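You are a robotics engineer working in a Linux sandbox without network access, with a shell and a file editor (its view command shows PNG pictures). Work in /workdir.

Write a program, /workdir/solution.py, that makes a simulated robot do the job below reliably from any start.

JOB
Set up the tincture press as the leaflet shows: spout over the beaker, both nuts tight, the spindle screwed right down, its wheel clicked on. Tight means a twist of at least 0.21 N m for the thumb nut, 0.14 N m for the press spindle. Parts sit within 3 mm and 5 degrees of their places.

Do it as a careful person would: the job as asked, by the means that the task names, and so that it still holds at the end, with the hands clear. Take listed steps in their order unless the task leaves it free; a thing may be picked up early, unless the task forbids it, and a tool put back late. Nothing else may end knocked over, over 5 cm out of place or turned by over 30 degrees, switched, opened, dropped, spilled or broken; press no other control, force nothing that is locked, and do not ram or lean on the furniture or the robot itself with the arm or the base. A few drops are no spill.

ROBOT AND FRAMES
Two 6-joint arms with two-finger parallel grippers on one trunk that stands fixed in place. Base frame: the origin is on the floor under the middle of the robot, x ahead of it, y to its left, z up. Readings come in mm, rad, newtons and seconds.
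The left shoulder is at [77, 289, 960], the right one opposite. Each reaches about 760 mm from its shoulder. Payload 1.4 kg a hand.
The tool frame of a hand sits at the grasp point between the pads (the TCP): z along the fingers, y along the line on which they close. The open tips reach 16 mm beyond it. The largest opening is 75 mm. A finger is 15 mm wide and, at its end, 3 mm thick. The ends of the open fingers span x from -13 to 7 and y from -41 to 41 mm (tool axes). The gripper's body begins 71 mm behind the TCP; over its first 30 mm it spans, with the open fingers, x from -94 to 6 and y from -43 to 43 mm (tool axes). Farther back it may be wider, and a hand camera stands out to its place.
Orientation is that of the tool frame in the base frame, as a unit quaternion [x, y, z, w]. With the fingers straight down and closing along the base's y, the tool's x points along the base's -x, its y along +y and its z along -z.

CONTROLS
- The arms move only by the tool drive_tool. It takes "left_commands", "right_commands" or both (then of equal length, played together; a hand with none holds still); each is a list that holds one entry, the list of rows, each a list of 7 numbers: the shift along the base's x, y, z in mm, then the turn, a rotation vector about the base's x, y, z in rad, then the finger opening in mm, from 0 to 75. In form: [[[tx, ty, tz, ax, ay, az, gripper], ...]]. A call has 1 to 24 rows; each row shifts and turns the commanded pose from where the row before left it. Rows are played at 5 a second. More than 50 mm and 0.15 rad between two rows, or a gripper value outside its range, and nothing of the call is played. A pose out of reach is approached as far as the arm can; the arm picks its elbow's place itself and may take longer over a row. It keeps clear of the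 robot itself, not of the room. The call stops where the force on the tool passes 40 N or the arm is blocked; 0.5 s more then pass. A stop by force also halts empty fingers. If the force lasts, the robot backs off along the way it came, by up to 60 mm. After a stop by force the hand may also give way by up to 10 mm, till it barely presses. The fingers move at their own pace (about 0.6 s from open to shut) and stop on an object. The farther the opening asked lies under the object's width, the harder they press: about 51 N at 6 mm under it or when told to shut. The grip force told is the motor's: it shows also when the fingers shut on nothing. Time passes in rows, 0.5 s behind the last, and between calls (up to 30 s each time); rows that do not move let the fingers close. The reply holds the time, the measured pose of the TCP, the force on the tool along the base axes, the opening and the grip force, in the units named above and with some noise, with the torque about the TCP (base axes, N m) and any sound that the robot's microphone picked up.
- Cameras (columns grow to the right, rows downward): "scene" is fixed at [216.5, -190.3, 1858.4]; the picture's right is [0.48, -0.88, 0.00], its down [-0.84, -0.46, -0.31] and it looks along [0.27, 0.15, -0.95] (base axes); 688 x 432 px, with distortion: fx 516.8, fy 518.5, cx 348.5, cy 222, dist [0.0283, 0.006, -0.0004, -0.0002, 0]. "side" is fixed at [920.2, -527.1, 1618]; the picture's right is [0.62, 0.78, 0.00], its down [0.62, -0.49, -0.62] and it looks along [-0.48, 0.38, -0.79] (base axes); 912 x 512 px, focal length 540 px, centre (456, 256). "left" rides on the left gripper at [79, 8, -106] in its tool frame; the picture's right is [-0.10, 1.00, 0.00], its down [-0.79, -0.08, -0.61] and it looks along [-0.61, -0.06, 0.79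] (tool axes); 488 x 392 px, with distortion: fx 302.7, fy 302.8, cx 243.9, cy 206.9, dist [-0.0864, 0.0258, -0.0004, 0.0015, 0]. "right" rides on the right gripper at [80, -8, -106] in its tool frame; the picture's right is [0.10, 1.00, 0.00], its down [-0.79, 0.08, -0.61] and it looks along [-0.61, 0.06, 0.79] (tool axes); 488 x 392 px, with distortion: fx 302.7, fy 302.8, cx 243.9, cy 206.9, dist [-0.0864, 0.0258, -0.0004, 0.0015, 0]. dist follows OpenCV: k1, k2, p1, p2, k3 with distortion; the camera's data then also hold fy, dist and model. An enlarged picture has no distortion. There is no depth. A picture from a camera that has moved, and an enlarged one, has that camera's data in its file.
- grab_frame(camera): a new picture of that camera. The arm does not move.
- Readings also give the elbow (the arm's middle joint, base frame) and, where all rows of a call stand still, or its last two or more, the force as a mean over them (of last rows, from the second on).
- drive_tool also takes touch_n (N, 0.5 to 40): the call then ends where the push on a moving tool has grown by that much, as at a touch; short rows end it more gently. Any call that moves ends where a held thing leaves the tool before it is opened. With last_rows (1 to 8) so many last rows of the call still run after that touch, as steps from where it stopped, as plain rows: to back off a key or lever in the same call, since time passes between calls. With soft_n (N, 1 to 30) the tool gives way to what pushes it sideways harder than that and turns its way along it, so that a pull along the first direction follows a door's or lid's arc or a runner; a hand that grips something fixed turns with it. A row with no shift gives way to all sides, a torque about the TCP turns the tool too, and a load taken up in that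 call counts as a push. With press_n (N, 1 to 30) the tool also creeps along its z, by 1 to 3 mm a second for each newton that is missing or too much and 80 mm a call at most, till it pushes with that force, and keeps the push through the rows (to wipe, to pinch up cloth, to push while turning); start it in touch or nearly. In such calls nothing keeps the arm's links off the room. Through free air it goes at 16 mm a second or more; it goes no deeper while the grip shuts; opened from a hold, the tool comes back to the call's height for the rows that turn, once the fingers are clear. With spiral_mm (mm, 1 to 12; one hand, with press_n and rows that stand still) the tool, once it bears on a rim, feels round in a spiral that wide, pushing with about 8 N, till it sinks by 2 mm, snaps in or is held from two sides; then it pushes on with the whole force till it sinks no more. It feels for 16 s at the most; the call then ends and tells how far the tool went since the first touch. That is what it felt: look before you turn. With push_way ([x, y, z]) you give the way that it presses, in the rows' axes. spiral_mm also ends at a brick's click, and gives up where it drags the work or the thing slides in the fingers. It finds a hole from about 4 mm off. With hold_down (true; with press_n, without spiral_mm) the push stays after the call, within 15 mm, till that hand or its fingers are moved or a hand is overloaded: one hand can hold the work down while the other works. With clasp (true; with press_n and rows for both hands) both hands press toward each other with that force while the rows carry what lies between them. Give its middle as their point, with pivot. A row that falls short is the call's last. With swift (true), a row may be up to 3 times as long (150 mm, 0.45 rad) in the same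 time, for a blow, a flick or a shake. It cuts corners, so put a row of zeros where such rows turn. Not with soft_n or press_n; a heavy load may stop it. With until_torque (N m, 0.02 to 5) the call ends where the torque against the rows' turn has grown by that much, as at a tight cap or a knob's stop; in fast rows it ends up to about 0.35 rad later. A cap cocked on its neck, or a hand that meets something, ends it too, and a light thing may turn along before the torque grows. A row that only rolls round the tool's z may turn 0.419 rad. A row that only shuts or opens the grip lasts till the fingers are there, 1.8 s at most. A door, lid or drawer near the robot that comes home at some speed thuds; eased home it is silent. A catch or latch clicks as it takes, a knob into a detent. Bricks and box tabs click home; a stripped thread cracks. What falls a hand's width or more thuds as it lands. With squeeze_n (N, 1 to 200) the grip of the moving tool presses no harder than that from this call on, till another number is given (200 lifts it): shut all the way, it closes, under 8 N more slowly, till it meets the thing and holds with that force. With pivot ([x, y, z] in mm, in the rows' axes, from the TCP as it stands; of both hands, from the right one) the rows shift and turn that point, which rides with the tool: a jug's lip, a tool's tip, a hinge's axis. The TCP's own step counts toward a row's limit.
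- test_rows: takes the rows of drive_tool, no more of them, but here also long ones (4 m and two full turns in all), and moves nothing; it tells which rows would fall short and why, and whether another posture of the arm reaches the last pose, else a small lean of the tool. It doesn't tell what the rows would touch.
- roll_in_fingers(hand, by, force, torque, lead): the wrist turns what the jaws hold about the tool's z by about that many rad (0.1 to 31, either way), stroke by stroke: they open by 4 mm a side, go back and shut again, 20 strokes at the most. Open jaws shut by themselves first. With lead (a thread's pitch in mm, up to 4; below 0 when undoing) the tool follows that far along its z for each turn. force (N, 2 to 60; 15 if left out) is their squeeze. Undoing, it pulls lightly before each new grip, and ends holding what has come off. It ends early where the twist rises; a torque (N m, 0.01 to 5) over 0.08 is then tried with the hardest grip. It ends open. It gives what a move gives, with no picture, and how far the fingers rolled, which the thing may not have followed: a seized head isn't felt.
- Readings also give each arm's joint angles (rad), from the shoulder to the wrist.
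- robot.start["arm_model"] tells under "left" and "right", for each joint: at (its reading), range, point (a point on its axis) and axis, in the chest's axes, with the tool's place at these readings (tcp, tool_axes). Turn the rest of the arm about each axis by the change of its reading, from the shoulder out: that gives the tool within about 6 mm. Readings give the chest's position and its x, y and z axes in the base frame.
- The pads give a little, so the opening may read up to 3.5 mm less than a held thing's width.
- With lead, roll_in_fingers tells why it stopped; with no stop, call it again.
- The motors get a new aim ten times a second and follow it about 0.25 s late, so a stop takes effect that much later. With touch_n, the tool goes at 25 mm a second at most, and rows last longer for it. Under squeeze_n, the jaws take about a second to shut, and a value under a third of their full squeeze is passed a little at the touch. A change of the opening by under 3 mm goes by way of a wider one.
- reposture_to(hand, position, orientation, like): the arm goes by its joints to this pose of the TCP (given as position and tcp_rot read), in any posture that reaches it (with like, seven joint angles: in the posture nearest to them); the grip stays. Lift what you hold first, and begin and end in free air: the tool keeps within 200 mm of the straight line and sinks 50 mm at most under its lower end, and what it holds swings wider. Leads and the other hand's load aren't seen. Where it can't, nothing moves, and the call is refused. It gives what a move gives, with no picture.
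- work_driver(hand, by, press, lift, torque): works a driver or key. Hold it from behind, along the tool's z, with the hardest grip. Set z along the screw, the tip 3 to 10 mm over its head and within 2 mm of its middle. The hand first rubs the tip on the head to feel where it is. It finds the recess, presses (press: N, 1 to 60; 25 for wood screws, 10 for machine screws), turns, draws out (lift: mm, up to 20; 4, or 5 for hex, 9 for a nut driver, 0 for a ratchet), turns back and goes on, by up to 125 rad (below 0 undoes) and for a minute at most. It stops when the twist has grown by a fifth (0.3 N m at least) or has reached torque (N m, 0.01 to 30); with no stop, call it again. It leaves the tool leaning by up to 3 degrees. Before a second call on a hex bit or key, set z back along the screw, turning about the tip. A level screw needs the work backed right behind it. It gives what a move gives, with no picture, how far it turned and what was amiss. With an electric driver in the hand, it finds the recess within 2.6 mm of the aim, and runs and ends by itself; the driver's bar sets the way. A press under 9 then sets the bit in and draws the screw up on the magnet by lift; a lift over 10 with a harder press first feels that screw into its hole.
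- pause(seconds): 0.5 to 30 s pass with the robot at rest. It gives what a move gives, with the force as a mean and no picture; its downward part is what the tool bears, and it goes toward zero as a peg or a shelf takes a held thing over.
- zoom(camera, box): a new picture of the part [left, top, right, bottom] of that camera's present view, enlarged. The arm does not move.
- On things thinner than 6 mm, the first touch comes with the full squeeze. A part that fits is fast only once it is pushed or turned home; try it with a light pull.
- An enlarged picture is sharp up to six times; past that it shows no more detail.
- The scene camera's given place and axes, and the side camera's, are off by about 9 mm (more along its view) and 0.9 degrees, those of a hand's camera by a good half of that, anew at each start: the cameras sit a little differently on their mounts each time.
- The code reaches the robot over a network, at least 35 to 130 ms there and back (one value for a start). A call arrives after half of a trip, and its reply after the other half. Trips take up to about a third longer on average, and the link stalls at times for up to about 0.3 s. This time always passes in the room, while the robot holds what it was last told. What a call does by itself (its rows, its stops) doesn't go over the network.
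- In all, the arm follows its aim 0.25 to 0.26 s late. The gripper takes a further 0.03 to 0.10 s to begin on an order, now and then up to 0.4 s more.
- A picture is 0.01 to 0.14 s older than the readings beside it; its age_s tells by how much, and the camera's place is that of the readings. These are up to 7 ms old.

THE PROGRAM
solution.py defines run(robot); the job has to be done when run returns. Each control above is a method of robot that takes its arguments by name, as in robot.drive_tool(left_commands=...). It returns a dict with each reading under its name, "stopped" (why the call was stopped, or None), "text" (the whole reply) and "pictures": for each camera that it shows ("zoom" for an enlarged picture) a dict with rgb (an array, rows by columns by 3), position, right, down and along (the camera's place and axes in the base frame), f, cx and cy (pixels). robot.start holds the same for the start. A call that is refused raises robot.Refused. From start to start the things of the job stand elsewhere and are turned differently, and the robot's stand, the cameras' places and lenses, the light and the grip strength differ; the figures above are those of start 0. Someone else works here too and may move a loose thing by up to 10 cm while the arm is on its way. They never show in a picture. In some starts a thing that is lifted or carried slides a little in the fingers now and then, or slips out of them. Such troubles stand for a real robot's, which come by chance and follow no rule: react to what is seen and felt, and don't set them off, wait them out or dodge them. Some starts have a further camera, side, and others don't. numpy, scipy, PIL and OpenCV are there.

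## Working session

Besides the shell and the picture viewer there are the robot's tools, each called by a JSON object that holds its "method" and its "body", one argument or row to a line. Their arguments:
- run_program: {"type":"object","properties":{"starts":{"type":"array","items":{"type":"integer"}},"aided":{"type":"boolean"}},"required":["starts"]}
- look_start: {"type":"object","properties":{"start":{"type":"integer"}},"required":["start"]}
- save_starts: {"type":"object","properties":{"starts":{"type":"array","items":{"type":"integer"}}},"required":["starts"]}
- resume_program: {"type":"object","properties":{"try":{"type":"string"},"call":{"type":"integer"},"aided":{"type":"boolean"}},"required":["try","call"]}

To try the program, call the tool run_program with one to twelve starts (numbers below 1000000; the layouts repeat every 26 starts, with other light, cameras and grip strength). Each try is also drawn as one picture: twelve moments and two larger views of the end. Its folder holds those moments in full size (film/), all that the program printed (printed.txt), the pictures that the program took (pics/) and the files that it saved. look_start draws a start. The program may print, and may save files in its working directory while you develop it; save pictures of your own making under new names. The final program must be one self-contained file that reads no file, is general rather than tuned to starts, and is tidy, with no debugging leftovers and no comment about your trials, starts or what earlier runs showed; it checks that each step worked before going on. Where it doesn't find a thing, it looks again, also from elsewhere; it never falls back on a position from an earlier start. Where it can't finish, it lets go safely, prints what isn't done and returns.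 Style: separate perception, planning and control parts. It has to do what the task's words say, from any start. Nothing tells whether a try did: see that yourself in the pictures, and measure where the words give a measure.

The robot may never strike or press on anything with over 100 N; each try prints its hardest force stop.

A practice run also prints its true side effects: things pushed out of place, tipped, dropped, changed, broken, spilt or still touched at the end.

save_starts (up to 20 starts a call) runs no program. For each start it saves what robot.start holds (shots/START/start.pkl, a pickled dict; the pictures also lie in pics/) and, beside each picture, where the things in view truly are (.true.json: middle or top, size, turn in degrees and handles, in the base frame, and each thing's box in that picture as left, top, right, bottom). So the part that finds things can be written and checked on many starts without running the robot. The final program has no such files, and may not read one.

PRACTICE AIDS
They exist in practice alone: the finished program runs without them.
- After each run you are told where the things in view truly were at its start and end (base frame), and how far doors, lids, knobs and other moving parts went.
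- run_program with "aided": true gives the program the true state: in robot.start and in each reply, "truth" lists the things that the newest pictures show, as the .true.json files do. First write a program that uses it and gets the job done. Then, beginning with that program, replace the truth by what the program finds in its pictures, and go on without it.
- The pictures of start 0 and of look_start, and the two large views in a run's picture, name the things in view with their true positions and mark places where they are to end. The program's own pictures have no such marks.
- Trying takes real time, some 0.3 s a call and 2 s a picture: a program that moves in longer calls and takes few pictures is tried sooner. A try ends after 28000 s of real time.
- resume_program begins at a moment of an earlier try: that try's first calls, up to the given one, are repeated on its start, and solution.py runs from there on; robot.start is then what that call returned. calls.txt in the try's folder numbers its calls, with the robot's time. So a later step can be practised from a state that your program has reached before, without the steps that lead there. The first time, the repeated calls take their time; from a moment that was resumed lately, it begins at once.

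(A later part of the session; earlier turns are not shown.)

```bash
        more, score = fit(pictures, moved(self.press, move), pose, [0.008] * 3 + [2.5] * 3, hiders)
        D.p('press', score, 'drift', as_vector(inverse(pose) @ more @ move @ pose) * MM, [D.pic('press', p, moved(self.press, more @ move) + hiders) for p in pictures]) #DBG
        if score < 0.28:
            raise Setback('the press is not as expected')
        return more @ move @ pose

    def sight_seat(self, arm, pose, loose=False):
        """Measures the load and the press in the same pictures; returns the pose on the press as this arm has it."""
        close = arm.picture(arm.held.middle - 8 * UP, max(arm.load.shape.radius + 20, 45))
        self.check_load(arm, close, loose)
        return self.sight_press(arm, [close, arm.picture(arm.held.middle, 500)], pose, [arm.held])

    def sight_placed(self, arm, pose):
        """Measures the placed part; returns its turn and shift from a pose, and that pose as this arm has it."""
        part = self.placed
        close = arm.picture(part.middle, max(part.shape.radius + 20, 45))
        seat = self.sight_press(arm, [close, arm.picture(part.middle, 500)], pose, [part])
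        drift = seat @ inverse(pose)
        score, thing = locate_placed(close, Thing(part.kind, drift @ part.pose), moved(self.press, drift))
        D.p('placed', score, as_vector(inverse(seat) @ thing.pose) * MM, D.true(thing), D.pic('placed', close, [thing], moved(self.press, drift))) #DBG
        if score < 0.2:
            self.things.remove(part)
            self.placed = None
            raise Setback(f'the {part.kind} is not on the press')
        part.pose = inverse(drift) @ thing.pose
        return as_vector(inverse(seat) @ thing.pose), seat

    @staticmethod
    def offset(arm, seat):
        """Turn and shift of the load from its seat."""
        return as_vector(inverse(seat) @ arm.held.pose)

    def enter(self, arm, step, seat, aside):
        """Lines the load up just over where it engages, aside mm off along the view, and lowers it."""
        foot, view = place(arm.load.pose), (arm.tool @ arm.model.mount)[:3, 2] * [1, 1, 0]
        goal = shift(*(step.entry * UP + aside * view / (norm(view) + 0.05))) @ seat @ inverse(arm.load.pose)
        q = arm.model.joints(goal)
        high = abs(place(goal, foot)[2] - SHOULDER_HEIGHT) < 110
        hover = arm.model.tool(q - arm.shoulder_step(q, foot, 4)) if high else shift(z=4) @ goal
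        arm.move(hover, 6.0)
        arm.settle(hover, foot, np.array([25, 25, 80 if step.kind in ('bar', 'pan') else 5, 1, 1, 0.4]), 0.6)
        D.p('hover', self.offset(arm, seat) * MM) #DBG
        if high:
            arm.sink(foot, self.offset(arm, seat)[5] - step.entry + 6)
        else:
            arm.move(shift(z=-6) @ goal, 6.0)
        D.p('entered', self.offset(arm, seat) * MM) #DBG

    def lower(self, arm, seat, height, wiggles):
        """Brings the load down to a height over its seat, wiggling it where it catches; tells whether it got there."""
        for attempt in range(wiggles + 1):
            arm.move(shift(z=height - 3) @ seat @ inverse(arm.load.pose), 7.0)
            reached = self.offset(arm, seat)[5]
            D.p('lowered', self.offset(arm, seat) * MM, arm.force) #DBG
            if reached < height + 2.2:
                return True
            if attempt < wiggles:
                goal = shift(z=max(reached - 7, height - 4)) @ seat @ inverse(arm.load.pose)
                arm.wiggle(goal, place(seat), 2.0 + attempt, 0.015 * (not arm.load.shape.symmetric))
                D.p('wiggled', self.offset(arm, seat) * MM) #DBG
        return False

    def tries_to_enter(self, arm, step, pose):
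        """Brings the load to the mouth of its seat again and again; each time gives the seat as this arm has it."""
        for attempt, aside in enumerate((0, 0, 0.9, -0.9, 1.8, -1.8)):
            seat = self.sight_seat(arm, pose, loose=attempt > 0)
            self.enter(arm, step, seat, aside)
            yield seat
            arm.move(shift(z=step.entry + HOVER - self.offset(arm, seat)[5]) @ arm.tool, 8.0)
        raise Setback(f'the {step.kind} does not go in')

    def insert(self, arm, step, pose):
        """Puts the load into its seat."""
        for attempt, seat in enumerate(self.tries_to_enter(arm, step, pose)):
            if (self.offset(arm, seat)[5] < step.entry - 2
                    or attempt and self.lower(arm, seat, max(step.entry - 5, 0), 1)):
                self.lower(arm, seat, step.release, 3)
            off = self.offset(arm, self.sight_seat(arm, pose, loose=True))
            D.p('inserted', off * MM) #DBG
            if sits(step.kind, off - [0, 0, 0, 0, 0, step.release]):
                return

    def holds_fast(self, arm):
        """Whether the load stays where it is under a light pull."""
        start = arm.tool
        arm.move(shift(z=10) @ start, 6.0)
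        rise = place(arm.tool)[2] - place(start)[2]
        D.p('pull', rise, arm.force) #DBG
        if rise < 5:
            arm.move(start, 6.0)
        return rise < 5

    # ---- screwing

    @staticmethod
    def turn(arm, start, hold, angle, lead, torque):
        """Turns a part clockwise from a pose, sinking by lead for each rad; tells whether it stayed under a torque."""
        angles = np.linspace(0, angle, 1 + int(np.ceil(angle / 0.143)))[1:]
        tools = start @ shift(z=-lead * angles) @ spin('z', -angles) @ hold
        free = arm.run(arm.model.joints(tools), until_torque=torque)
        D.p('stroke', free, as_vector(inverse(tools[-1]) @ arm.tool) * MM, arm.force, 'Mz %.2f' % arm.moment[2], 'lag6 %.1f' % ((arm.aim - arm.read)[5] * 1e3), arm.width) #DBG
        return free

    def start_thread(self, arm, step, pose, stroke):
        """Sets the load on its thread and gives it a first turn; returns its height over its seat."""
        for seat in self.tries_to_enter(arm, step, pose):
            off = self.offset(arm, self.sight_seat(arm, pose, loose=True))
            D.p('on thread', off * MM) #DBG
            if sits(step.kind, off - [0, 0, 0, 0, 0, step.entry - 1.5]):
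                hold = inverse(arm.load.pose)
                self.turn(arm, shift(z=off[5] - 3) @ seat, hold, stroke, step.pitch / (2 * np.pi), 0.25)
                if self.holds_fast(arm):
                    return off[5] - step.pitch * stroke / (2 * np.pi)
                arm.move(shift(z=8) @ arm.tool)
                self.travel(arm, arm.model.joints(shift(z=step.entry + HOVER) @ pose @ hold))

    def screw_down(self, arm, step, grip, pose, stroke):
        """Turns the placed part down in strokes till it is tight."""
        part, hold, lead = self.placed, grip.tools[0], step.pitch / (2 * np.pi)
        off, seat = self.sight_placed(arm, pose)
        height = off[5]
        arm.move(shift(z=height) @ seat @ hold, 12.0)
        for _ in range(int(1.3 * step.entry / (lead * stroke)) + 6):
            guess = Thing(part.kind, shift(z=height) @ seat)
            picture = self.close_up(arm, guess)
            score, thing = locate_placed(picture, guess, self.press[1:], 5)
            off = as_vector(inverse(seat) @ thing.pose)
            D.p('  seen', score, off * MM, 'height', height, D.true(thing), D.pic('screw', picture, [thing], self.press[1:])) #DBG
            if score < 0.2:
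                raise Setback(f'the {part.kind} is not on its thread')
            seat, height = seat @ shift(*off[3:5] / 3), (height + off[5]) / 2
            part.pose = shift(z=height) @ pose
            arm.settle(shift(z=height) @ seat @ hold, (0, 0, 10), np.array([15, 15, 2, 0.7, 0.7, 0.7]), 1.2, 2)
            arm.set_fingers(0, squeeze_n=D.squeeze(step)) #DBG
            free = self.turn(arm, shift(z=height - 0.5) @ seat, hold, stroke, lead, 0.15)
            if not free and D.creep(self, arm, seat, step, height): return #DBG
            arm.set_fingers(grip.width + 16)
            turned = -heading(inverse(seat) @ arm.tool @ inverse(hold)) if not free else stroke
            height -= lead * turned
            back = np.linspace(turned, 0, 1 + int(np.ceil(abs(turned) / 0.4)))
            arm.run(arm.model.joints(shift(z=height) @ seat @ spin('z', -np.r_[back, 0]) @ hold), swift=True)
        raise Setback(f'the {part.kind} does not get tight')

    def click_on(self, arm, step, pose):
        """Pushes the wheel onto the spindle till it holds."""
        for seat in self.tries_to_enter(arm, step, pose):
            D.wheel(self, arm, step, pose, seat) #DBG
            if self.holds_fast(arm):
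                return

    # ---- dragging

    def drag(self, pull):
        """Takes the base by a post and pulls it over the table."""
        arm = self.use(pull.side)
        D.p('drag', pull.side, pull.way, 'from', place(self.base.pose), np.degrees(heading(self.base.pose)), 'to', place(pull.end), np.degrees(heading(pull.end))) #DBG
        self.travel(arm, arm.model.joints(shift(*pull.back) @ pull.tool), POST_OPENING)
        tool = self.sight_press(arm, [arm.picture(place(pull.tool), 500)], pull.tool, [])
        arm.move(tool, 12.0)
        arm.set_fingers(0, squeeze_n=40)
        D.p('post width', arm.width) #DBG
        try:
            if abs(arm.width - 17) > 5:
                raise Setback('the fingers missed the post')
            goal = shift(*pull.way) @ tool
            arm.move(shift(*20 * pull.way / norm(pull.way)) @ goal, 8.0)
            D.p('dragged', place(arm.tool) - place(goal), arm.force) #DBG
            arm.relax()
        finally:
            self.shift_press(trail(self.base.pose, pull.post, (place(arm.tool) - place(tool)) * [1, 1, 0])[-1]
                             @ inverse(self.base.pose))
            arm.set_fingers(POST_OPENING)
            arm.move(shift(*pull.back) @ arm.tool)


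E
cat > src/90_job.py <<'E'
# ======================================================================================
# Control: the job
# ======================================================================================

class Job(Skills):
    """Goes through the leaflet's steps; after a setback it puts things in order, looks round and tries again."""

    def __init__(self, robot):
        super().__init__(robot)
        self.done, self.last_choice, self.failures = [], None, Counter()

    def work(self):
        self.survey()
        self.calibrate_arms()
        if self.missing():
            self.search()
        D.save(self, 'surveyed') #DBG
        with suppress(Setback):
            self.persist(None, self.bring_base_near)
        D.save(self, 'base') #DBG
        for step in STEPS:
            self.persist(step, partial(self.do, step))
            self.done.append(step)
            D.step_done(self, step) #DBG

    def persist(self, step, action):
        for attempts_left in range(7, -1, -1):
            try:
                return action()
            except Setback as setback:
                D.p('SETBACK', setback) #DBG
                if not attempts_left:
                    raise
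                self.failures[self.last_choice] += 1
                with suppress(Setback):
                    self.recover(step)

    def recover(self, step):
        """Empties the hands and brings what is known of the table up to date."""
        seat = step and self.seat(step)
        at_seat = step and any(norm(place(arm.tool) - place(seat)) < 110 and norm((place(arm.tool) - place(seat))[:2]) < 45
                               for arm in self.arms.values())
        self.free_hands()
        if at_seat and self.placed is None and step.kind in self.missing() and not self.failures[step]:
            self.failures[step] += 1
            self.placed = Thing(step.kind, shift(z=step.entry * bool(step.torque)) @ seat)
            self.things.append(self.placed)
        self.search()

    def free_hands(self):
        for arm in self.arms.values():
            for _ in range(3):
                if arm.load:
                    with suppress(Setback):
                        self.put_aside(arm)
            if arm.load:
                self.let_go(arm, arm.held.pose)
            if arm.opening < 5:
                arm.set_fingers(arm.width + 16)
            if arm_clearance(arm.model, arm.q, self.obstacles(), arm.opening) < 15:
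                arm.back_off()

    def put_aside(self, arm):
        """Lifts the load clear of the press and sets it down wherever there is room."""
        above = TABLE + POST_TOP + HOVER - place(arm.held.pose)[2]
        if above > 0 and arm.load.kind in ('sleeve', 'bar', 'pouch') and norm(arm.held.middle - self.base.middle) < 150:
            arm.move(shift(z=above) @ arm.tool, 8.0)
        self.check_load(arm, self.close_up(arm, arm.held), loose=True)
        part, things = arm.held, self.obstacles()
        for angle, (_, spot) in itertools.product(np.radians(RESTS[part.kind]), itertools.islice(
                handy_places(self.models, [arm.side], part, things), 40)):
            poses = spot @ resting_poses(part.kind, angle, yaws(12)) if angle else [spot]
            for pose in poses:
                if best_put(arm.model, part.kind, inverse(arm.load.pose), arm.grip.width, pose, 20, things)[0] < np.inf:
                    return self.set_down(arm, pose)

    def bring_base_near(self):
        """Drags the base to where the arms can work on it at ease."""
        for pulls_left in range(8, 0, -1):
            if awkwardness(self.models, self.base.pose) < (3.0 if pulls_left == 8 else 4.5):
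                return
            pull = plan_pull(self.models, self.base, self.obstacles(), self.loose)
            if pull is None:
                return
            for part in pull.blockers:
                self.clear_away(part, partial(clear_of_plate, pull.poses, part.shape.spread + 45))
            if not pull.blockers:
                self.drag(pull)
                self.search(press_moved=True)

    def seat(self, step):
        return self.base.pose @ step.seat

    def finishers(self, step, things):
        """The grips that can do a step; those that have failed before come later."""
        return cheapest_first((cost + 3 * self.failures[side, grip], side, grip)
                              for cost, side, grip in finishing_grips(self.models, step, self.seat(step), things))

    def part_for(self, step):
        if not any(part.kind == step.kind for part in self.loose):
            raise Setback(f'the {step.kind} is not in sight')
        return min((part for part in self.loose if part.kind == step.kind),
                   key=lambda part: norm(part.middle - place(self.seat(step))) + 500 * (not upright(part)))

    def fetch(self, step):
        """Takes a part in a grip that can do the step, first setting it down elsewhere or making room if need be."""
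        for _ in range(6):
            part = self.part_for(step)
            things = self.obstacles(part)
            finishers = self.finishers(step, things)
            direct = cheapest_pick(self.models, part, finishers, things)
            if direct:
                self.last_choice = direct[1], direct[2].grip
                return self.take(direct[1], part, direct[2])
            way = (plan_regrasp(self.models, part, finishers, things)
                   or not upright(part) and plan_righting(self.models, part, things))
            if way:
                self.transfer(part, way)
            else:
                self.make_room(part.middle if finishers else place(self.seat(step)), part)
        raise Setback(f'there is no way to take the {step.kind}')

    def make_room(self, point, part):
        """Moves away the loose part nearest to a point where the hand has no room."""
        near = [other for other in self.loose if other is not part and norm((other.middle - point)[:2]) < 150]
        if not near:
            self.things.remove(part)
            self.false_finds.append(part)
            raise Setback(f'the {part.kind} is out of reach')
        self.clear_away(min(near, key=lambda other: norm(other.middle - point)),
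                        lambda spots: norm((spots - point)[:, :2], axis=1) > 170)

    def put_on(self, step):
        """Fetches a part and lets it go in its seat, or started on its thread."""
        arm = self.fetch(step)
        hold = inverse(arm.load.pose)
        cost, pose, stroke = put_at(arm.model, step, self.seat(step), hold, arm.grip.width, self.obstacles(), False)
        D.p('bring', cost, stroke) #DBG
        if cost == np.inf:
            raise Setback(f'the {step.kind} cannot be put on as it is held')
        self.travel(arm, arm.model.joints(shift(z=step.entry + HOVER) @ pose @ hold))
        height = 0.0
        if step.torque:
            height = self.start_thread(arm, step, pose, stroke)
        elif step.kind == 'wheel':
            self.click_on(arm, step, pose)
        else:
            self.insert(arm, step, pose)
        self.placed = self.let_go(arm, shift(z=height) @ pose)
        arm.back_off()
        return arm, pose

    def return_to(self, step):
        """Brings an open hand over the placed part: (arm, grip, pose of the seated part, stroke's angle)."""
        things = self.obstacles(self.placed)
        finishers = self.finishers(step, things)
        if not finishers:
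            raise Setback(f'the {step.kind} cannot be reached on the press')
        _, side, grip = finishers[0]
        arm, self.last_choice = self.use(side), (side, grip)
        _, pose, stroke = put_at(arm.model, step, self.seat(step), grip.tools[0], grip.width, things)
        height = place(self.placed.pose)[2] - place(pose)[2]
        self.travel(arm, arm.model.joints(shift(z=max(height + 24, step.entry)) @ pose @ grip.tools[0]), grip.width + 16)
        return arm, grip, pose, stroke

    def do(self, step):
        fresh = self.placed is None
        if fresh:
            arm, pose = self.put_on(step)
        if step.torque or not fresh:
            arm, grip, pose, stroke = self.return_to(step)
        if step.torque:
            self.screw_down(arm, step, grip, pose, stroke)
            arm.back_off()
            pose = self.placed.pose #DBG
        if not sits(step.kind, self.sight_placed(arm, pose)[0], slack=D.slack):
            self.placed = None
            raise Setback(f'the {step.kind} does not sit right')
        self.placed.pose = pose
        self.press.append(self.placed)
        self.placed = None

    def finish(self):
        """Leaves the hands empty and clear, and tells what is not done."""
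        with suppress(Setback):
            self.free_hands()
        for arm in self.arms.values():
            with suppress(Setback):
                self.swing(arm)
        undone = [step.name for step in STEPS if step not in self.done]
        print('Not done: ' + ', '.join(undone) if undone else 'The press is set up.')


def run(robot):
    job = Job(robot)
    try:
        job.work()
    except Setback as setback:
        print(f'Giving up: {setback}.')
    finally:
        job.finish()
E
rm src/70_job.py
python3 - <<'E'
def sub(path, old, new, count=1):
    s=open(path).read(); assert old in s, (path, old); open(path,'w').write(s.replace(old,new,count))
sub('/workdir/src/00_head.py','from functools import cache, cached_property','from collections import Counter\nfrom contextlib import suppress\nfrom functools import cache, cached_property, partial')
P='/workdir/src/50_plan.py'
sub(P,'''    """A way to drag the base by a post: the tool's pose there, its way back, the shift, and the parts in the way."""

    def __init__(self, side, tool, way, poses, blockers):
        self.side, self.tool, self.way, self.poses, self.blockers = side, tool, way, poses, blockers
        self.back = -55 * tool[:3, 2] + 10 * UP
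''','''    """A way to drag the base: the tool's pose at a post, its shift, poses that the base may take, parts in its way."""

    def __init__(self, side, tool, post, way, poses, blockers):
        self.side, self.tool, self.post, self.way, self.poses, self.blockers = side, tool, post, way, poses, blockers
        self.back = -55 * tool[:3, 2] + 10 * UP
        self.end = poses[8] #DBG
''')
sub(P,'Pull(hold[1], hold[2], way,','Pull(hold[1], hold[2], post, way,')
sub(P,'''class Pull:''','''def clear_of_plate(poses, margin, spots):
    beyond = abs(apply(inverse(poses), spots)[..., :2]) - [88, 69]
    return norm(np.maximum(beyond, 0), axis=-1).min(0) > margin


class Pull:''')
sub(P,'''        turn = np.cross(lead / norm(lead), way / count)''','''        turn = np.cross(lead / norm(lead), way / count)''')
E
cat > dev/h6.py <<'E'
def brief(r): return ' | '.join(l for l in r['text'].splitlines() if not l.startswith(('left_','right_','chest','t:','truth','left joints allow','right joints allow')))[:400]
def d_true(thing):
    c=[t for t in getattr(D,'truth',None) or [] if KIND.get(t['name'])==thing.kind]
    if not c: return ''
    t=min(c,key=lambda t:norm(np.array(t['centre'])-thing.middle)); return 'TRUE %s %s y%d t%d'%([int(v) for v in t['centre']],[int(v) for v in t['foot_top_z']],t['yaw'],t['tilt'])
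def d_found(job,picture,found):
    D.p('found',*['%s %.2f %s l%d'%(t.kind,t.score,t.middle.round(),np.degrees(lean(t.pose))) for t in found],'of',job.missing(),D.pic('top',picture.halved,job.things+found))
def d_save(job,tag):
    st=dict(things=[(t.kind,t.pose) for t in job.things],press=[job.things.index(t) for t in job.press],placed=job.placed and job.things.index(job.placed),sightings=job.sightings,stands=job.stands,
      arms={s:(a.model.error,a.model.mount,a.slack,a.aim,a.opening) for s,a in job.arms.items()},cameras=job.cameras,aligned=job.aligned,done=len(job.done))
    pickle.dump(st,open('ck_%d.pkl'%D.n,'wb')); D.p('CHECKPOINT',tag,D.n)
def step_done(job,step):
    part=job.press[-1]; k=side_look(job,part.middle,'set '+step.kind); D.p('DONE',step.name,d_true(part),'want',part.middle,k); d_save(job,step.kind)
def creep(job,arm,seat,step,height):
    D.p('creep at height',height); 
    if height>(3 if step.kind=='nut' else 14): return False
    arm.set_fingers(0,squeeze_n=200); t0=arm.tool; far=step.name.startswith('second') and start_no()>50
    for k in range(1,25):
        arm.run(arm.model.joints(np.array([turned_about(place(seat),-UP*.025*k)@t0]*3)))
        D.p('creep',k*25,'turned %.0f'%(-as_vector(arm.tool@inverse(t0))[2]*1e3),'lag6 %.0f'%((arm.aim-arm.read)[5]*1e3),'Mz %.2f'%arm.moment[2],arm.force,[l for l in D.last['text'].splitlines() if 'sound' in l or 'heard' in l])
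        if not far and abs(arm.moment[2])>.4: break
    ok=far or abs(arm.moment[2])>.4
    if ok: arm.relax(); arm.set_fingers(arm.width+16)
    return ok
def wheel(job,arm,step,pose,seat):
    side_look(job,place(seat),'wheel'); job.lower(arm,seat,0,1); D.p(side_look(job,place(seat),'wheel'),d_true(arm.held))
    for f in (6,12,20,28):
        arm.press(f); D.p('press',f,job.offset(arm,seat)*MM,arm.force,brief(D.last)); D.p(side_look(job,place(seat),'wheel'),d_true(arm.held),d_true(job.press[-1]))
        if 'click' in D.last['text']: break
D.brief,D.true,D.found,D.save,D.step_done,D.creep,D.wheel,D.slack=brief,d_true,d_found,d_save,step_done,creep,wheel,1.6
D.squeeze=lambda step:12
_seat=Job.seat
Job.seat=lambda s,step:s.press[-1].pose@shift(z=56.8) if step.kind=='wheel' else _seat(s,step)
_run=run
def run(robot):
    keep_start(robot)
    try: _run(robot)
    except Exception: D.p(traceback.format_exc()); print(traceback.format_exc()[-300:])
    print(D.n,round(D.t),round(time.time()-D.t0))
E
python3 dev/build.py dev/hcommon.py dev/h6.py; python3 -m pyflakes solution.py 2>/dev/null | head; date
```

```text
2656 lines
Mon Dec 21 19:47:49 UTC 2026
```

{"method": "run_program", "body": {
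  "starts": [1,52,13],
  "aided": true
}}

```text
start 1: the program ran to its end; ended at 2654 s after 1636 calls; force stops 1, the hardest at 40 N; side effects: press wheel is still touched; picture: runs/024_start1/film.png
truly, at the start (base frame, mm): press base middle [314.0, 43.0, 834.0], turned -83.0 degrees; porcelain beaker middle [360.0, 198.0, 769.0], turned -25.0 degrees; little strainer middle [293.0, -99.0, 751.0], turned -165.0 degrees; drip pan middle [497.0, 83.0, 751.0], turned -68.0 degrees; punched basket middle [300.0, 411.0, 776.0], turned -38.0 degrees; herb pouch middle [661.0, 271.0, 762.0], turned 147.0 degrees; wooden ram middle [440.0, 228.0, 765.0], turned -147.0 degrees; spacer sleeve middle [525.0, -300.0, 777.0], turned 72.0 degrees; spacer sleeve middle [454.0, -437.0, 769.0], turned 147.0 degrees; cross bar middle [468.0, -112.0, 750.0], turned -2.0 degrees; thumb nut middle [266.0, -217.0, 756.0], turned -41.0 degrees; thumb nut middle [368.0, -283.0, 756.0], turned 99.0 degrees; press spindle middle [547.0, -416.0, 781.0], turned 165.0 degrees; hand wheel middle [257.0, -351.0, 760.0], turned -80.0 degrees; screw parts board middle [411.0, -290.0, 756.0], turned -91.0 degrees; basket parts board middle [421.0, 321.0, 752.0], turned -90.0 degrees
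truly, at the end (base frame, mm): press base middle [314.0, 43.0, 834.0], turned -83.0 degrees; porcelain beaker middle [274.0, 38.0, 775.0], turned -108.0 degrees; little strainer middle [273.0, 39.0, 793.0], turned 141.0 degrees; drip pan middle [332.0, 44.0, 822.0], turned -84.0 degrees; punched basket middle [344.0, 47.0, 848.0], turned -149.0 degrees; herb pouch middle [344.0, 46.0, 842.0], turned -129.0 degrees; wooden ram middle [344.0, 47.0, 881.0], turned -21.0 degrees; spacer sleeve middle [352.0, -20.0, 873.0], turned 138.0 degrees; spacer sleeve middle [337.0, 112.0, 873.0], turned -147.0 degrees; cross bar middle [344.0, 47.0, 912.0], turned 96.0 degrees; thumb nut middle [352.0, -19.0, 926.0], turned 73.0 degrees; thumb nut middle [337.0, 112.0, 926.0], turned -163.0 degrees; press spindle middle [344.0, 47.0, 932.0], turned -13.0 degrees; hand wheel middle [-34.0, 106.0, 155.0], turned -128.0 degrees
Giving up: the wheel is not in sight.
Not done: wheel clicked on
1636 2654 5068

start 52: the program ran to its end; ended at 1608 s after 800 calls; force stops 0; side effects: none; picture: runs/024_start52/film.png
truly, at the start (base frame, mm): press base middle [539.0, -7.0, 834.0], turned -81.0 degrees; porcelain beaker middle [294.0, 305.0, 769.0], turned 46.0 degrees; little strainer middle [571.0, 294.0, 759.0], turned -75.0 degrees; drip pan middle [574.0, 420.0, 759.0], turned 69.0 degrees; punched basket middle [393.0, 8.0, 768.0], turned -167.0 degrees; herb pouch middle [307.0, 40.0, 762.0], turned -19.0 degrees; wooden ram middle [460.0, 193.0, 765.0], turned 66.0 degrees; spacer sleeve middle [559.0, -184.0, 769.0], turned -33.0 degrees; spacer sleeve middle [318.0, -116.0, 769.0], turned 149.0 degrees; cross bar middle [517.0, -487.0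, 750.0], turned 1.0 degrees; thumb nut middle [437.0, -191.0, 748.0], turned -14.0 degrees; thumb nut middle [275.0, -275.0, 748.0], turned 96.0 degrees; press spindle middle [513.0, -366.0, 781.0], turned 101.0 degrees; hand wheel middle [344.0, -336.0, 760.0], turned -17.0 degrees; basket parts board middle [444.0, 309.0, 752.0], turned -90.0 degrees; screw parts board middle [465.0, -345.0, 756.0], turned -90.0 degrees
truly, at the end (base frame, mm): press base middle [539.0, -7.0, 834.0], turned -81.0 degrees; porcelain beaker middle [501.0, -14.0, 775.0], turned 84.0 degrees; little strainer middle [504.0, -16.0, 793.0], turned -111.0 degrees; drip pan middle [557.0, -4.0, 822.0], turned -80.0 degrees; punched basket middle [379.0, -71.0, 768.0], turned -167.0 degrees; herb pouch middle [465.0, 304.0, 770.0], turned 25.0 degrees; wooden ram middle [460.0, 193.0, 765.0], turned 66.0 degrees; spacer sleeve middle [559.0, -184.0, 769.0], turned -33.0 degrees; spacer sleeve middle [318.0, -116.0, 769.0], turned 149.0 degrees; cross bar middle [517.0, -487.0, 750.0], turned 1.0 degrees; thumb nut middle [437.0, -191.0, 748.0], turned -14.0 degrees; thumb nut middle [275.0, -275.0, 748.0], turned 96.0 degrees; press spindle middle [513.0, -366.0, 781.0], turned 101.0 degrees; hand wheel middle [344.0, -336.0, 760.0], turned -17.0 degrees
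Giving up: the basket is not where it was.
Not done: basket in the pan, pouch in the basket, ram on the pouch, first sleeve on its post, second sleeve on its post, bar on the posts, first nut tight, second nut tight, spindle screwed down, wheel clicked on
800 1608 2885

start 13: the program ran to its end; ended at 1652 s after 1035 calls; force stops 1, the hardest at 40 N; side effects: none; picture: runs/024_start13/film.png
truly, at the start (base frame, mm): press base middle [479.0, 35.0, 834.0], turned 176.0 degrees; porcelain beaker middle [530.0, 347.0, 769.0], turned 1.0 degrees; little strainer middle [301.0, 237.0, 755.0], turned -180.0 degrees; drip pan middle [629.0, 412.0, 752.0], turned -124.0 degrees; punched basket middle [427.0, 187.0, 768.0], turned 60.0 degrees; herb pouch middle [462.0, 493.0, 770.0], turned -179.0 degrees; wooden ram middle [322.0, 109.0, 757.0], turned 2.0 degrees; spacer sleeve middle [291.0, -249.0, 777.0], turned 131.0 degrees; spacer sleeve middle [569.0, -116.0, 749.0], turned -4.0 degrees; cross bar middle [428.0, -85.0, 750.0], turned -7.0 degrees; thumb nut middle [245.0, -49.0, 748.0], turned 142.0 degrees; thumb nut middle [335.0, -192.0, 756.0], turned 81.0 degrees; press spindle middle [515.0, -301.0, 781.0], turned 77.0 degrees; hand wheel middle [259.0, -352.0, 760.0], turned -30.0 degrees; screw parts board middle [414.0, -264.0, 756.0], turned -94.0 degrees; basket parts board middle [422.0, 376.0, 752.0], turned -90.0 degrees
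truly, at the end (base frame, mm): press base middle [418.0, -222.0, 809.0], turned 176.0 degrees; porcelain beaker middle [421.0, -172.0, 833.0], turned -164.0 degrees; little strainer middle [420.0, -190.0, 825.0], turned 106.0 degrees; drip pan middle [418.0, -217.0, 803.0], turned 176.0 degrees; punched basket middle [415.0, -251.0, 788.0], turned -45.0 degrees; herb pouch middle [416.0, -243.0, 794.0], turned -79.0 degrees; wooden ram middle [413.0, -272.0, 768.0], turned -14.0 degrees; spacer sleeve middle [349.0, -256.0, 778.0], turned 176.0 degrees; spacer sleeve middle [481.0, -265.0, 777.0], turned 176.0 degrees; cross bar middle [413.0, -300.0, 779.0], turned -4.0 degrees; thumb nut middle [345.0, -308.0, 778.0], turned -4.0 degrees; thumb nut middle [477.0, -326.0, 778.0], turned -4.0 degrees; press spindle middle [515.0, -303.0, 781.0], turned 77.0 degrees; hand wheel middle [259.0, -353.0, 760.0], turned -30.0 degrees
Giving up: the press is not as expected.
Not done: second nut tight, spindle screwed down, wheel clicked on
1035 1652 2980
```

```bash
cd /workdir; ls; wc -l src/*.py dev/*.py
```

```text
dev
pics
runs
shots
solution.py
src
start0
    25 src/00_head.py
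   372 src/10_geom.py
   270 src/20_vision.py
   204 src/30_survey.py
   144 src/40_kin.py
   540 src/50_plan.py
   240 src/60_arm.py
   261 src/70_room.py
   300 src/80_skills.py
   201 src/90_job.py
     9 dev/build.py
    22 dev/cal0.py
    21 dev/dbg.py
    53 dev/dry.py
    24 dev/geo0.py
    39 dev/h1.py
    13 dev/h2.py
    23 dev/h3.py
    17 dev/h4.py
    27 dev/h5.py
    39 dev/h6.py
    36 dev/hcommon.py
    18 dev/kin0.py
    34 dev/ld.py
    72 dev/lib0.py
    13 dev/mont.py
    12 dev/plot.py
    17 dev/stitch0.py
    17 dev/sv.py
    12 dev/tsv.py
   133 dev/vis0.py
  3208 total
```

```bash
cd /workdir; cat src/90_job.py
```

```text
# ======================================================================================
# Control: the job
# ======================================================================================

class Job(Skills):
    """Goes through the leaflet's steps; after a setback it puts things in order, looks round and tries again."""

    def __init__(self, robot):
        super().__init__(robot)
        self.done, self.last_choice, self.failures = [], None, Counter()

    def work(self):
        self.survey()
        self.calibrate_arms()
        if self.missing():
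            self.search()
        D.save(self, 'surveyed') #DBG
        with suppress(Setback):
            self.persist(None, self.bring_base_near)
        D.save(self, 'base') #DBG
        for step in STEPS:
            self.persist(step, partial(self.do, step))
            self.done.append(step)
            D.step_done(self, step) #DBG

    def persist(self, step, action):
        for attempts_left in range(7, -1, -1):
            try:
                return action()
            except Setback as setback:
                D.p('SETBACK', setback) #DBG
                if not attempts_left:
                    raise
                self.failures[self.last_choice] += 1
                with suppress(Setback):
                    self.recover(step)

    def recover(self, step):
        """Empties the hands and brings what is known of the table up to date."""
        seat = step and self.seat(step)
        at_seat = step and any(norm(place(arm.tool) - place(seat)) < 110 and norm((place(arm.tool) - place(seat))[:2]) < 45
                               for arm in self.arms.values())
        self.free_hands()
        if at_seat and self.placed is None and step.kind in self.missing() and not self.failures[step]:
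            self.failures[step] += 1
            self.placed = Thing(step.kind, shift(z=step.entry * bool(step.torque)) @ seat)
            self.things.append(self.placed)
        self.search()

    def free_hands(self):
        for arm in self.arms.values():
            for _ in range(3):
                if arm.load:
                    with suppress(Setback):
                        self.put_aside(arm)
            if arm.load:
                self.let_go(arm, arm.held.pose)
            if arm.opening < 5:
                arm.set_fingers(arm.width + 16)
            if arm_clearance(arm.model, arm.q, self.obstacles(), arm.opening) < 15:
                arm.back_off()

    def put_aside(self, arm):
        """Lifts the load clear of the press and sets it down wherever there is room."""
        above = TABLE + POST_TOP + HOVER - place(arm.held.pose)[2]
        if above > 0 and arm.load.kind in ('sleeve', 'bar', 'pouch') and norm(arm.held.middle - self.base.middle) < 150:
            arm.move(shift(z=above) @ arm.tool, 8.0)
        self.check_load(arm, self.close_up(arm, arm.held), loose=True)
        part, things = arm.held, self.obstacles()
        for angle, (_, spot) in itertools.product(np.radians(RESTS[part.kind]), itertools.islice(
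                handy_places(self.models, [arm.side], part, things), 40)):
            poses = spot @ resting_poses(part.kind, angle, yaws(12)) if angle else [spot]
            for pose in poses:
                if best_put(arm.model, part.kind, inverse(arm.load.pose), arm.grip.width, pose, 20, things)[0] < np.inf:
                    return self.set_down(arm, pose)

    def bring_base_near(self):
        """Drags the base to where the arms can work on it at ease."""
        for pulls_left in range(8, 0, -1):
            if awkwardness(self.models, self.base.pose) < (3.0 if pulls_left == 8 else 4.5):
                return
            pull = plan_pull(self.models, self.base, self.obstacles(), self.loose)
            if pull is None:
                return
            for part in pull.blockers:
                self.clear_away(part, partial(clear_of_plate, pull.poses, part.shape.spread + 45))
            if not pull.blockers:
                self.drag(pull)
                self.search(press_moved=True)

    def seat(self, step):
        return self.base.pose @ step.seat

    def finishers(self, step, things):
        """The grips that can do a step; those that have failed before come later."""
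        return cheapest_first((cost + 3 * self.failures[side, grip], side, grip)
                              for cost, side, grip in finishing_grips(self.models, step, self.seat(step), things))

    def part_for(self, step):
        if not any(part.kind == step.kind for part in self.loose):
            raise Setback(f'the {step.kind} is not in sight')
        return min((part for part in self.loose if part.kind == step.kind),
                   key=lambda part: norm(part.middle - place(self.seat(step))) + 500 * (not upright(part)))

    def fetch(self, step):
        """Takes a part in a grip that can do the step, first setting it down elsewhere or making room if need be."""
        for _ in range(6):
            part = self.part_for(step)
            things = self.obstacles(part)
            finishers = self.finishers(step, things)
            direct = cheapest_pick(self.models, part, finishers, things)
            if direct:
                self.last_choice = direct[1], direct[2].grip
                return self.take(direct[1], part, direct[2])
            way = (plan_regrasp(self.models, part, finishers, things)
                   or not upright(part) and plan_righting(self.models, part, things))
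            if way:
                self.transfer(part, way)
            else:
                self.make_room(part.middle if finishers else place(self.seat(step)), part)
        raise Setback(f'there is no way to take the {step.kind}')

    def make_room(self, point, part):
        """Moves away the loose part nearest to a point where the hand has no room."""
        near = [other for other in self.loose if other is not part and norm((other.middle - point)[:2]) < 150]
        if not near:
            self.things.remove(part)
            self.false_finds.append(part)
            raise Setback(f'the {part.kind} is out of reach')
        self.clear_away(min(near, key=lambda other: norm(other.middle - point)),
                        lambda spots: norm((spots - point)[:, :2], axis=1) > 170)

    def put_on(self, step):
        """Fetches a part and lets it go in its seat, or started on its thread."""
        arm = self.fetch(step)
        hold = inverse(arm.load.pose)
        cost, pose, stroke = put_at(arm.model, step, self.seat(step), hold, arm.grip.width, self.obstacles(), False)
        D.p('bring', cost, stroke) #DBG
        if cost == np.inf:
            raise Setback(f'the {step.kind} cannot be put on as it is held')
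        self.travel(arm, arm.model.joints(shift(z=step.entry + HOVER) @ pose @ hold))
        height = 0.0
        if step.torque:
            height = self.start_thread(arm, step, pose, stroke)
        elif step.kind == 'wheel':
            self.click_on(arm, step, pose)
        else:
            self.insert(arm, step, pose)
        self.placed = self.let_go(arm, shift(z=height) @ pose)
        arm.back_off()
        return arm, pose

    def return_to(self, step):
        """Brings an open hand over the placed part: (arm, grip, pose of the seated part, stroke's angle)."""
        things = self.obstacles(self.placed)
        finishers = self.finishers(step, things)
        if not finishers:
            raise Setback(f'the {step.kind} cannot be reached on the press')
        _, side, grip = finishers[0]
        arm, self.last_choice = self.use(side), (side, grip)
        _, pose, stroke = put_at(arm.model, step, self.seat(step), grip.tools[0], grip.width, things)
        height = place(self.placed.pose)[2] - place(pose)[2]
        self.travel(arm, arm.model.joints(shift(z=max(height + 24, step.entry)) @ pose @ grip.tools[0]), grip.width + 16)
        return arm, grip, pose, stroke

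    def do(self, step):
        fresh = self.placed is None
        if fresh:
            arm, pose = self.put_on(step)
        if step.torque or not fresh:
            arm, grip, pose, stroke = self.return_to(step)
        if step.torque:
            self.screw_down(arm, step, grip, pose, stroke)
            arm.back_off()
            pose = self.placed.pose #DBG
        if not sits(step.kind, self.sight_placed(arm, pose)[0], slack=D.slack):
            self.placed = None
            raise Setback(f'the {step.kind} does not sit right')
        self.placed.pose = pose
        self.press.append(self.placed)
        self.placed = None

    def finish(self):
        """Leaves the hands empty and clear, and tells what is not done."""
        with suppress(Setback):
            self.free_hands()
        for arm in self.arms.values():
            with suppress(Setback):
                self.swing(arm)
        undone = [step.name for step in STEPS if step not in self.done]
        print('Not done: ' + ', '.join(undone) if undone else 'The press is set up.')


def run(robot):
    job = Job(robot)
    try:
        job.work()
    except Setback as setback:
        print(f'Giving up: {setback}.')
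    finally:
        job.finish()
```

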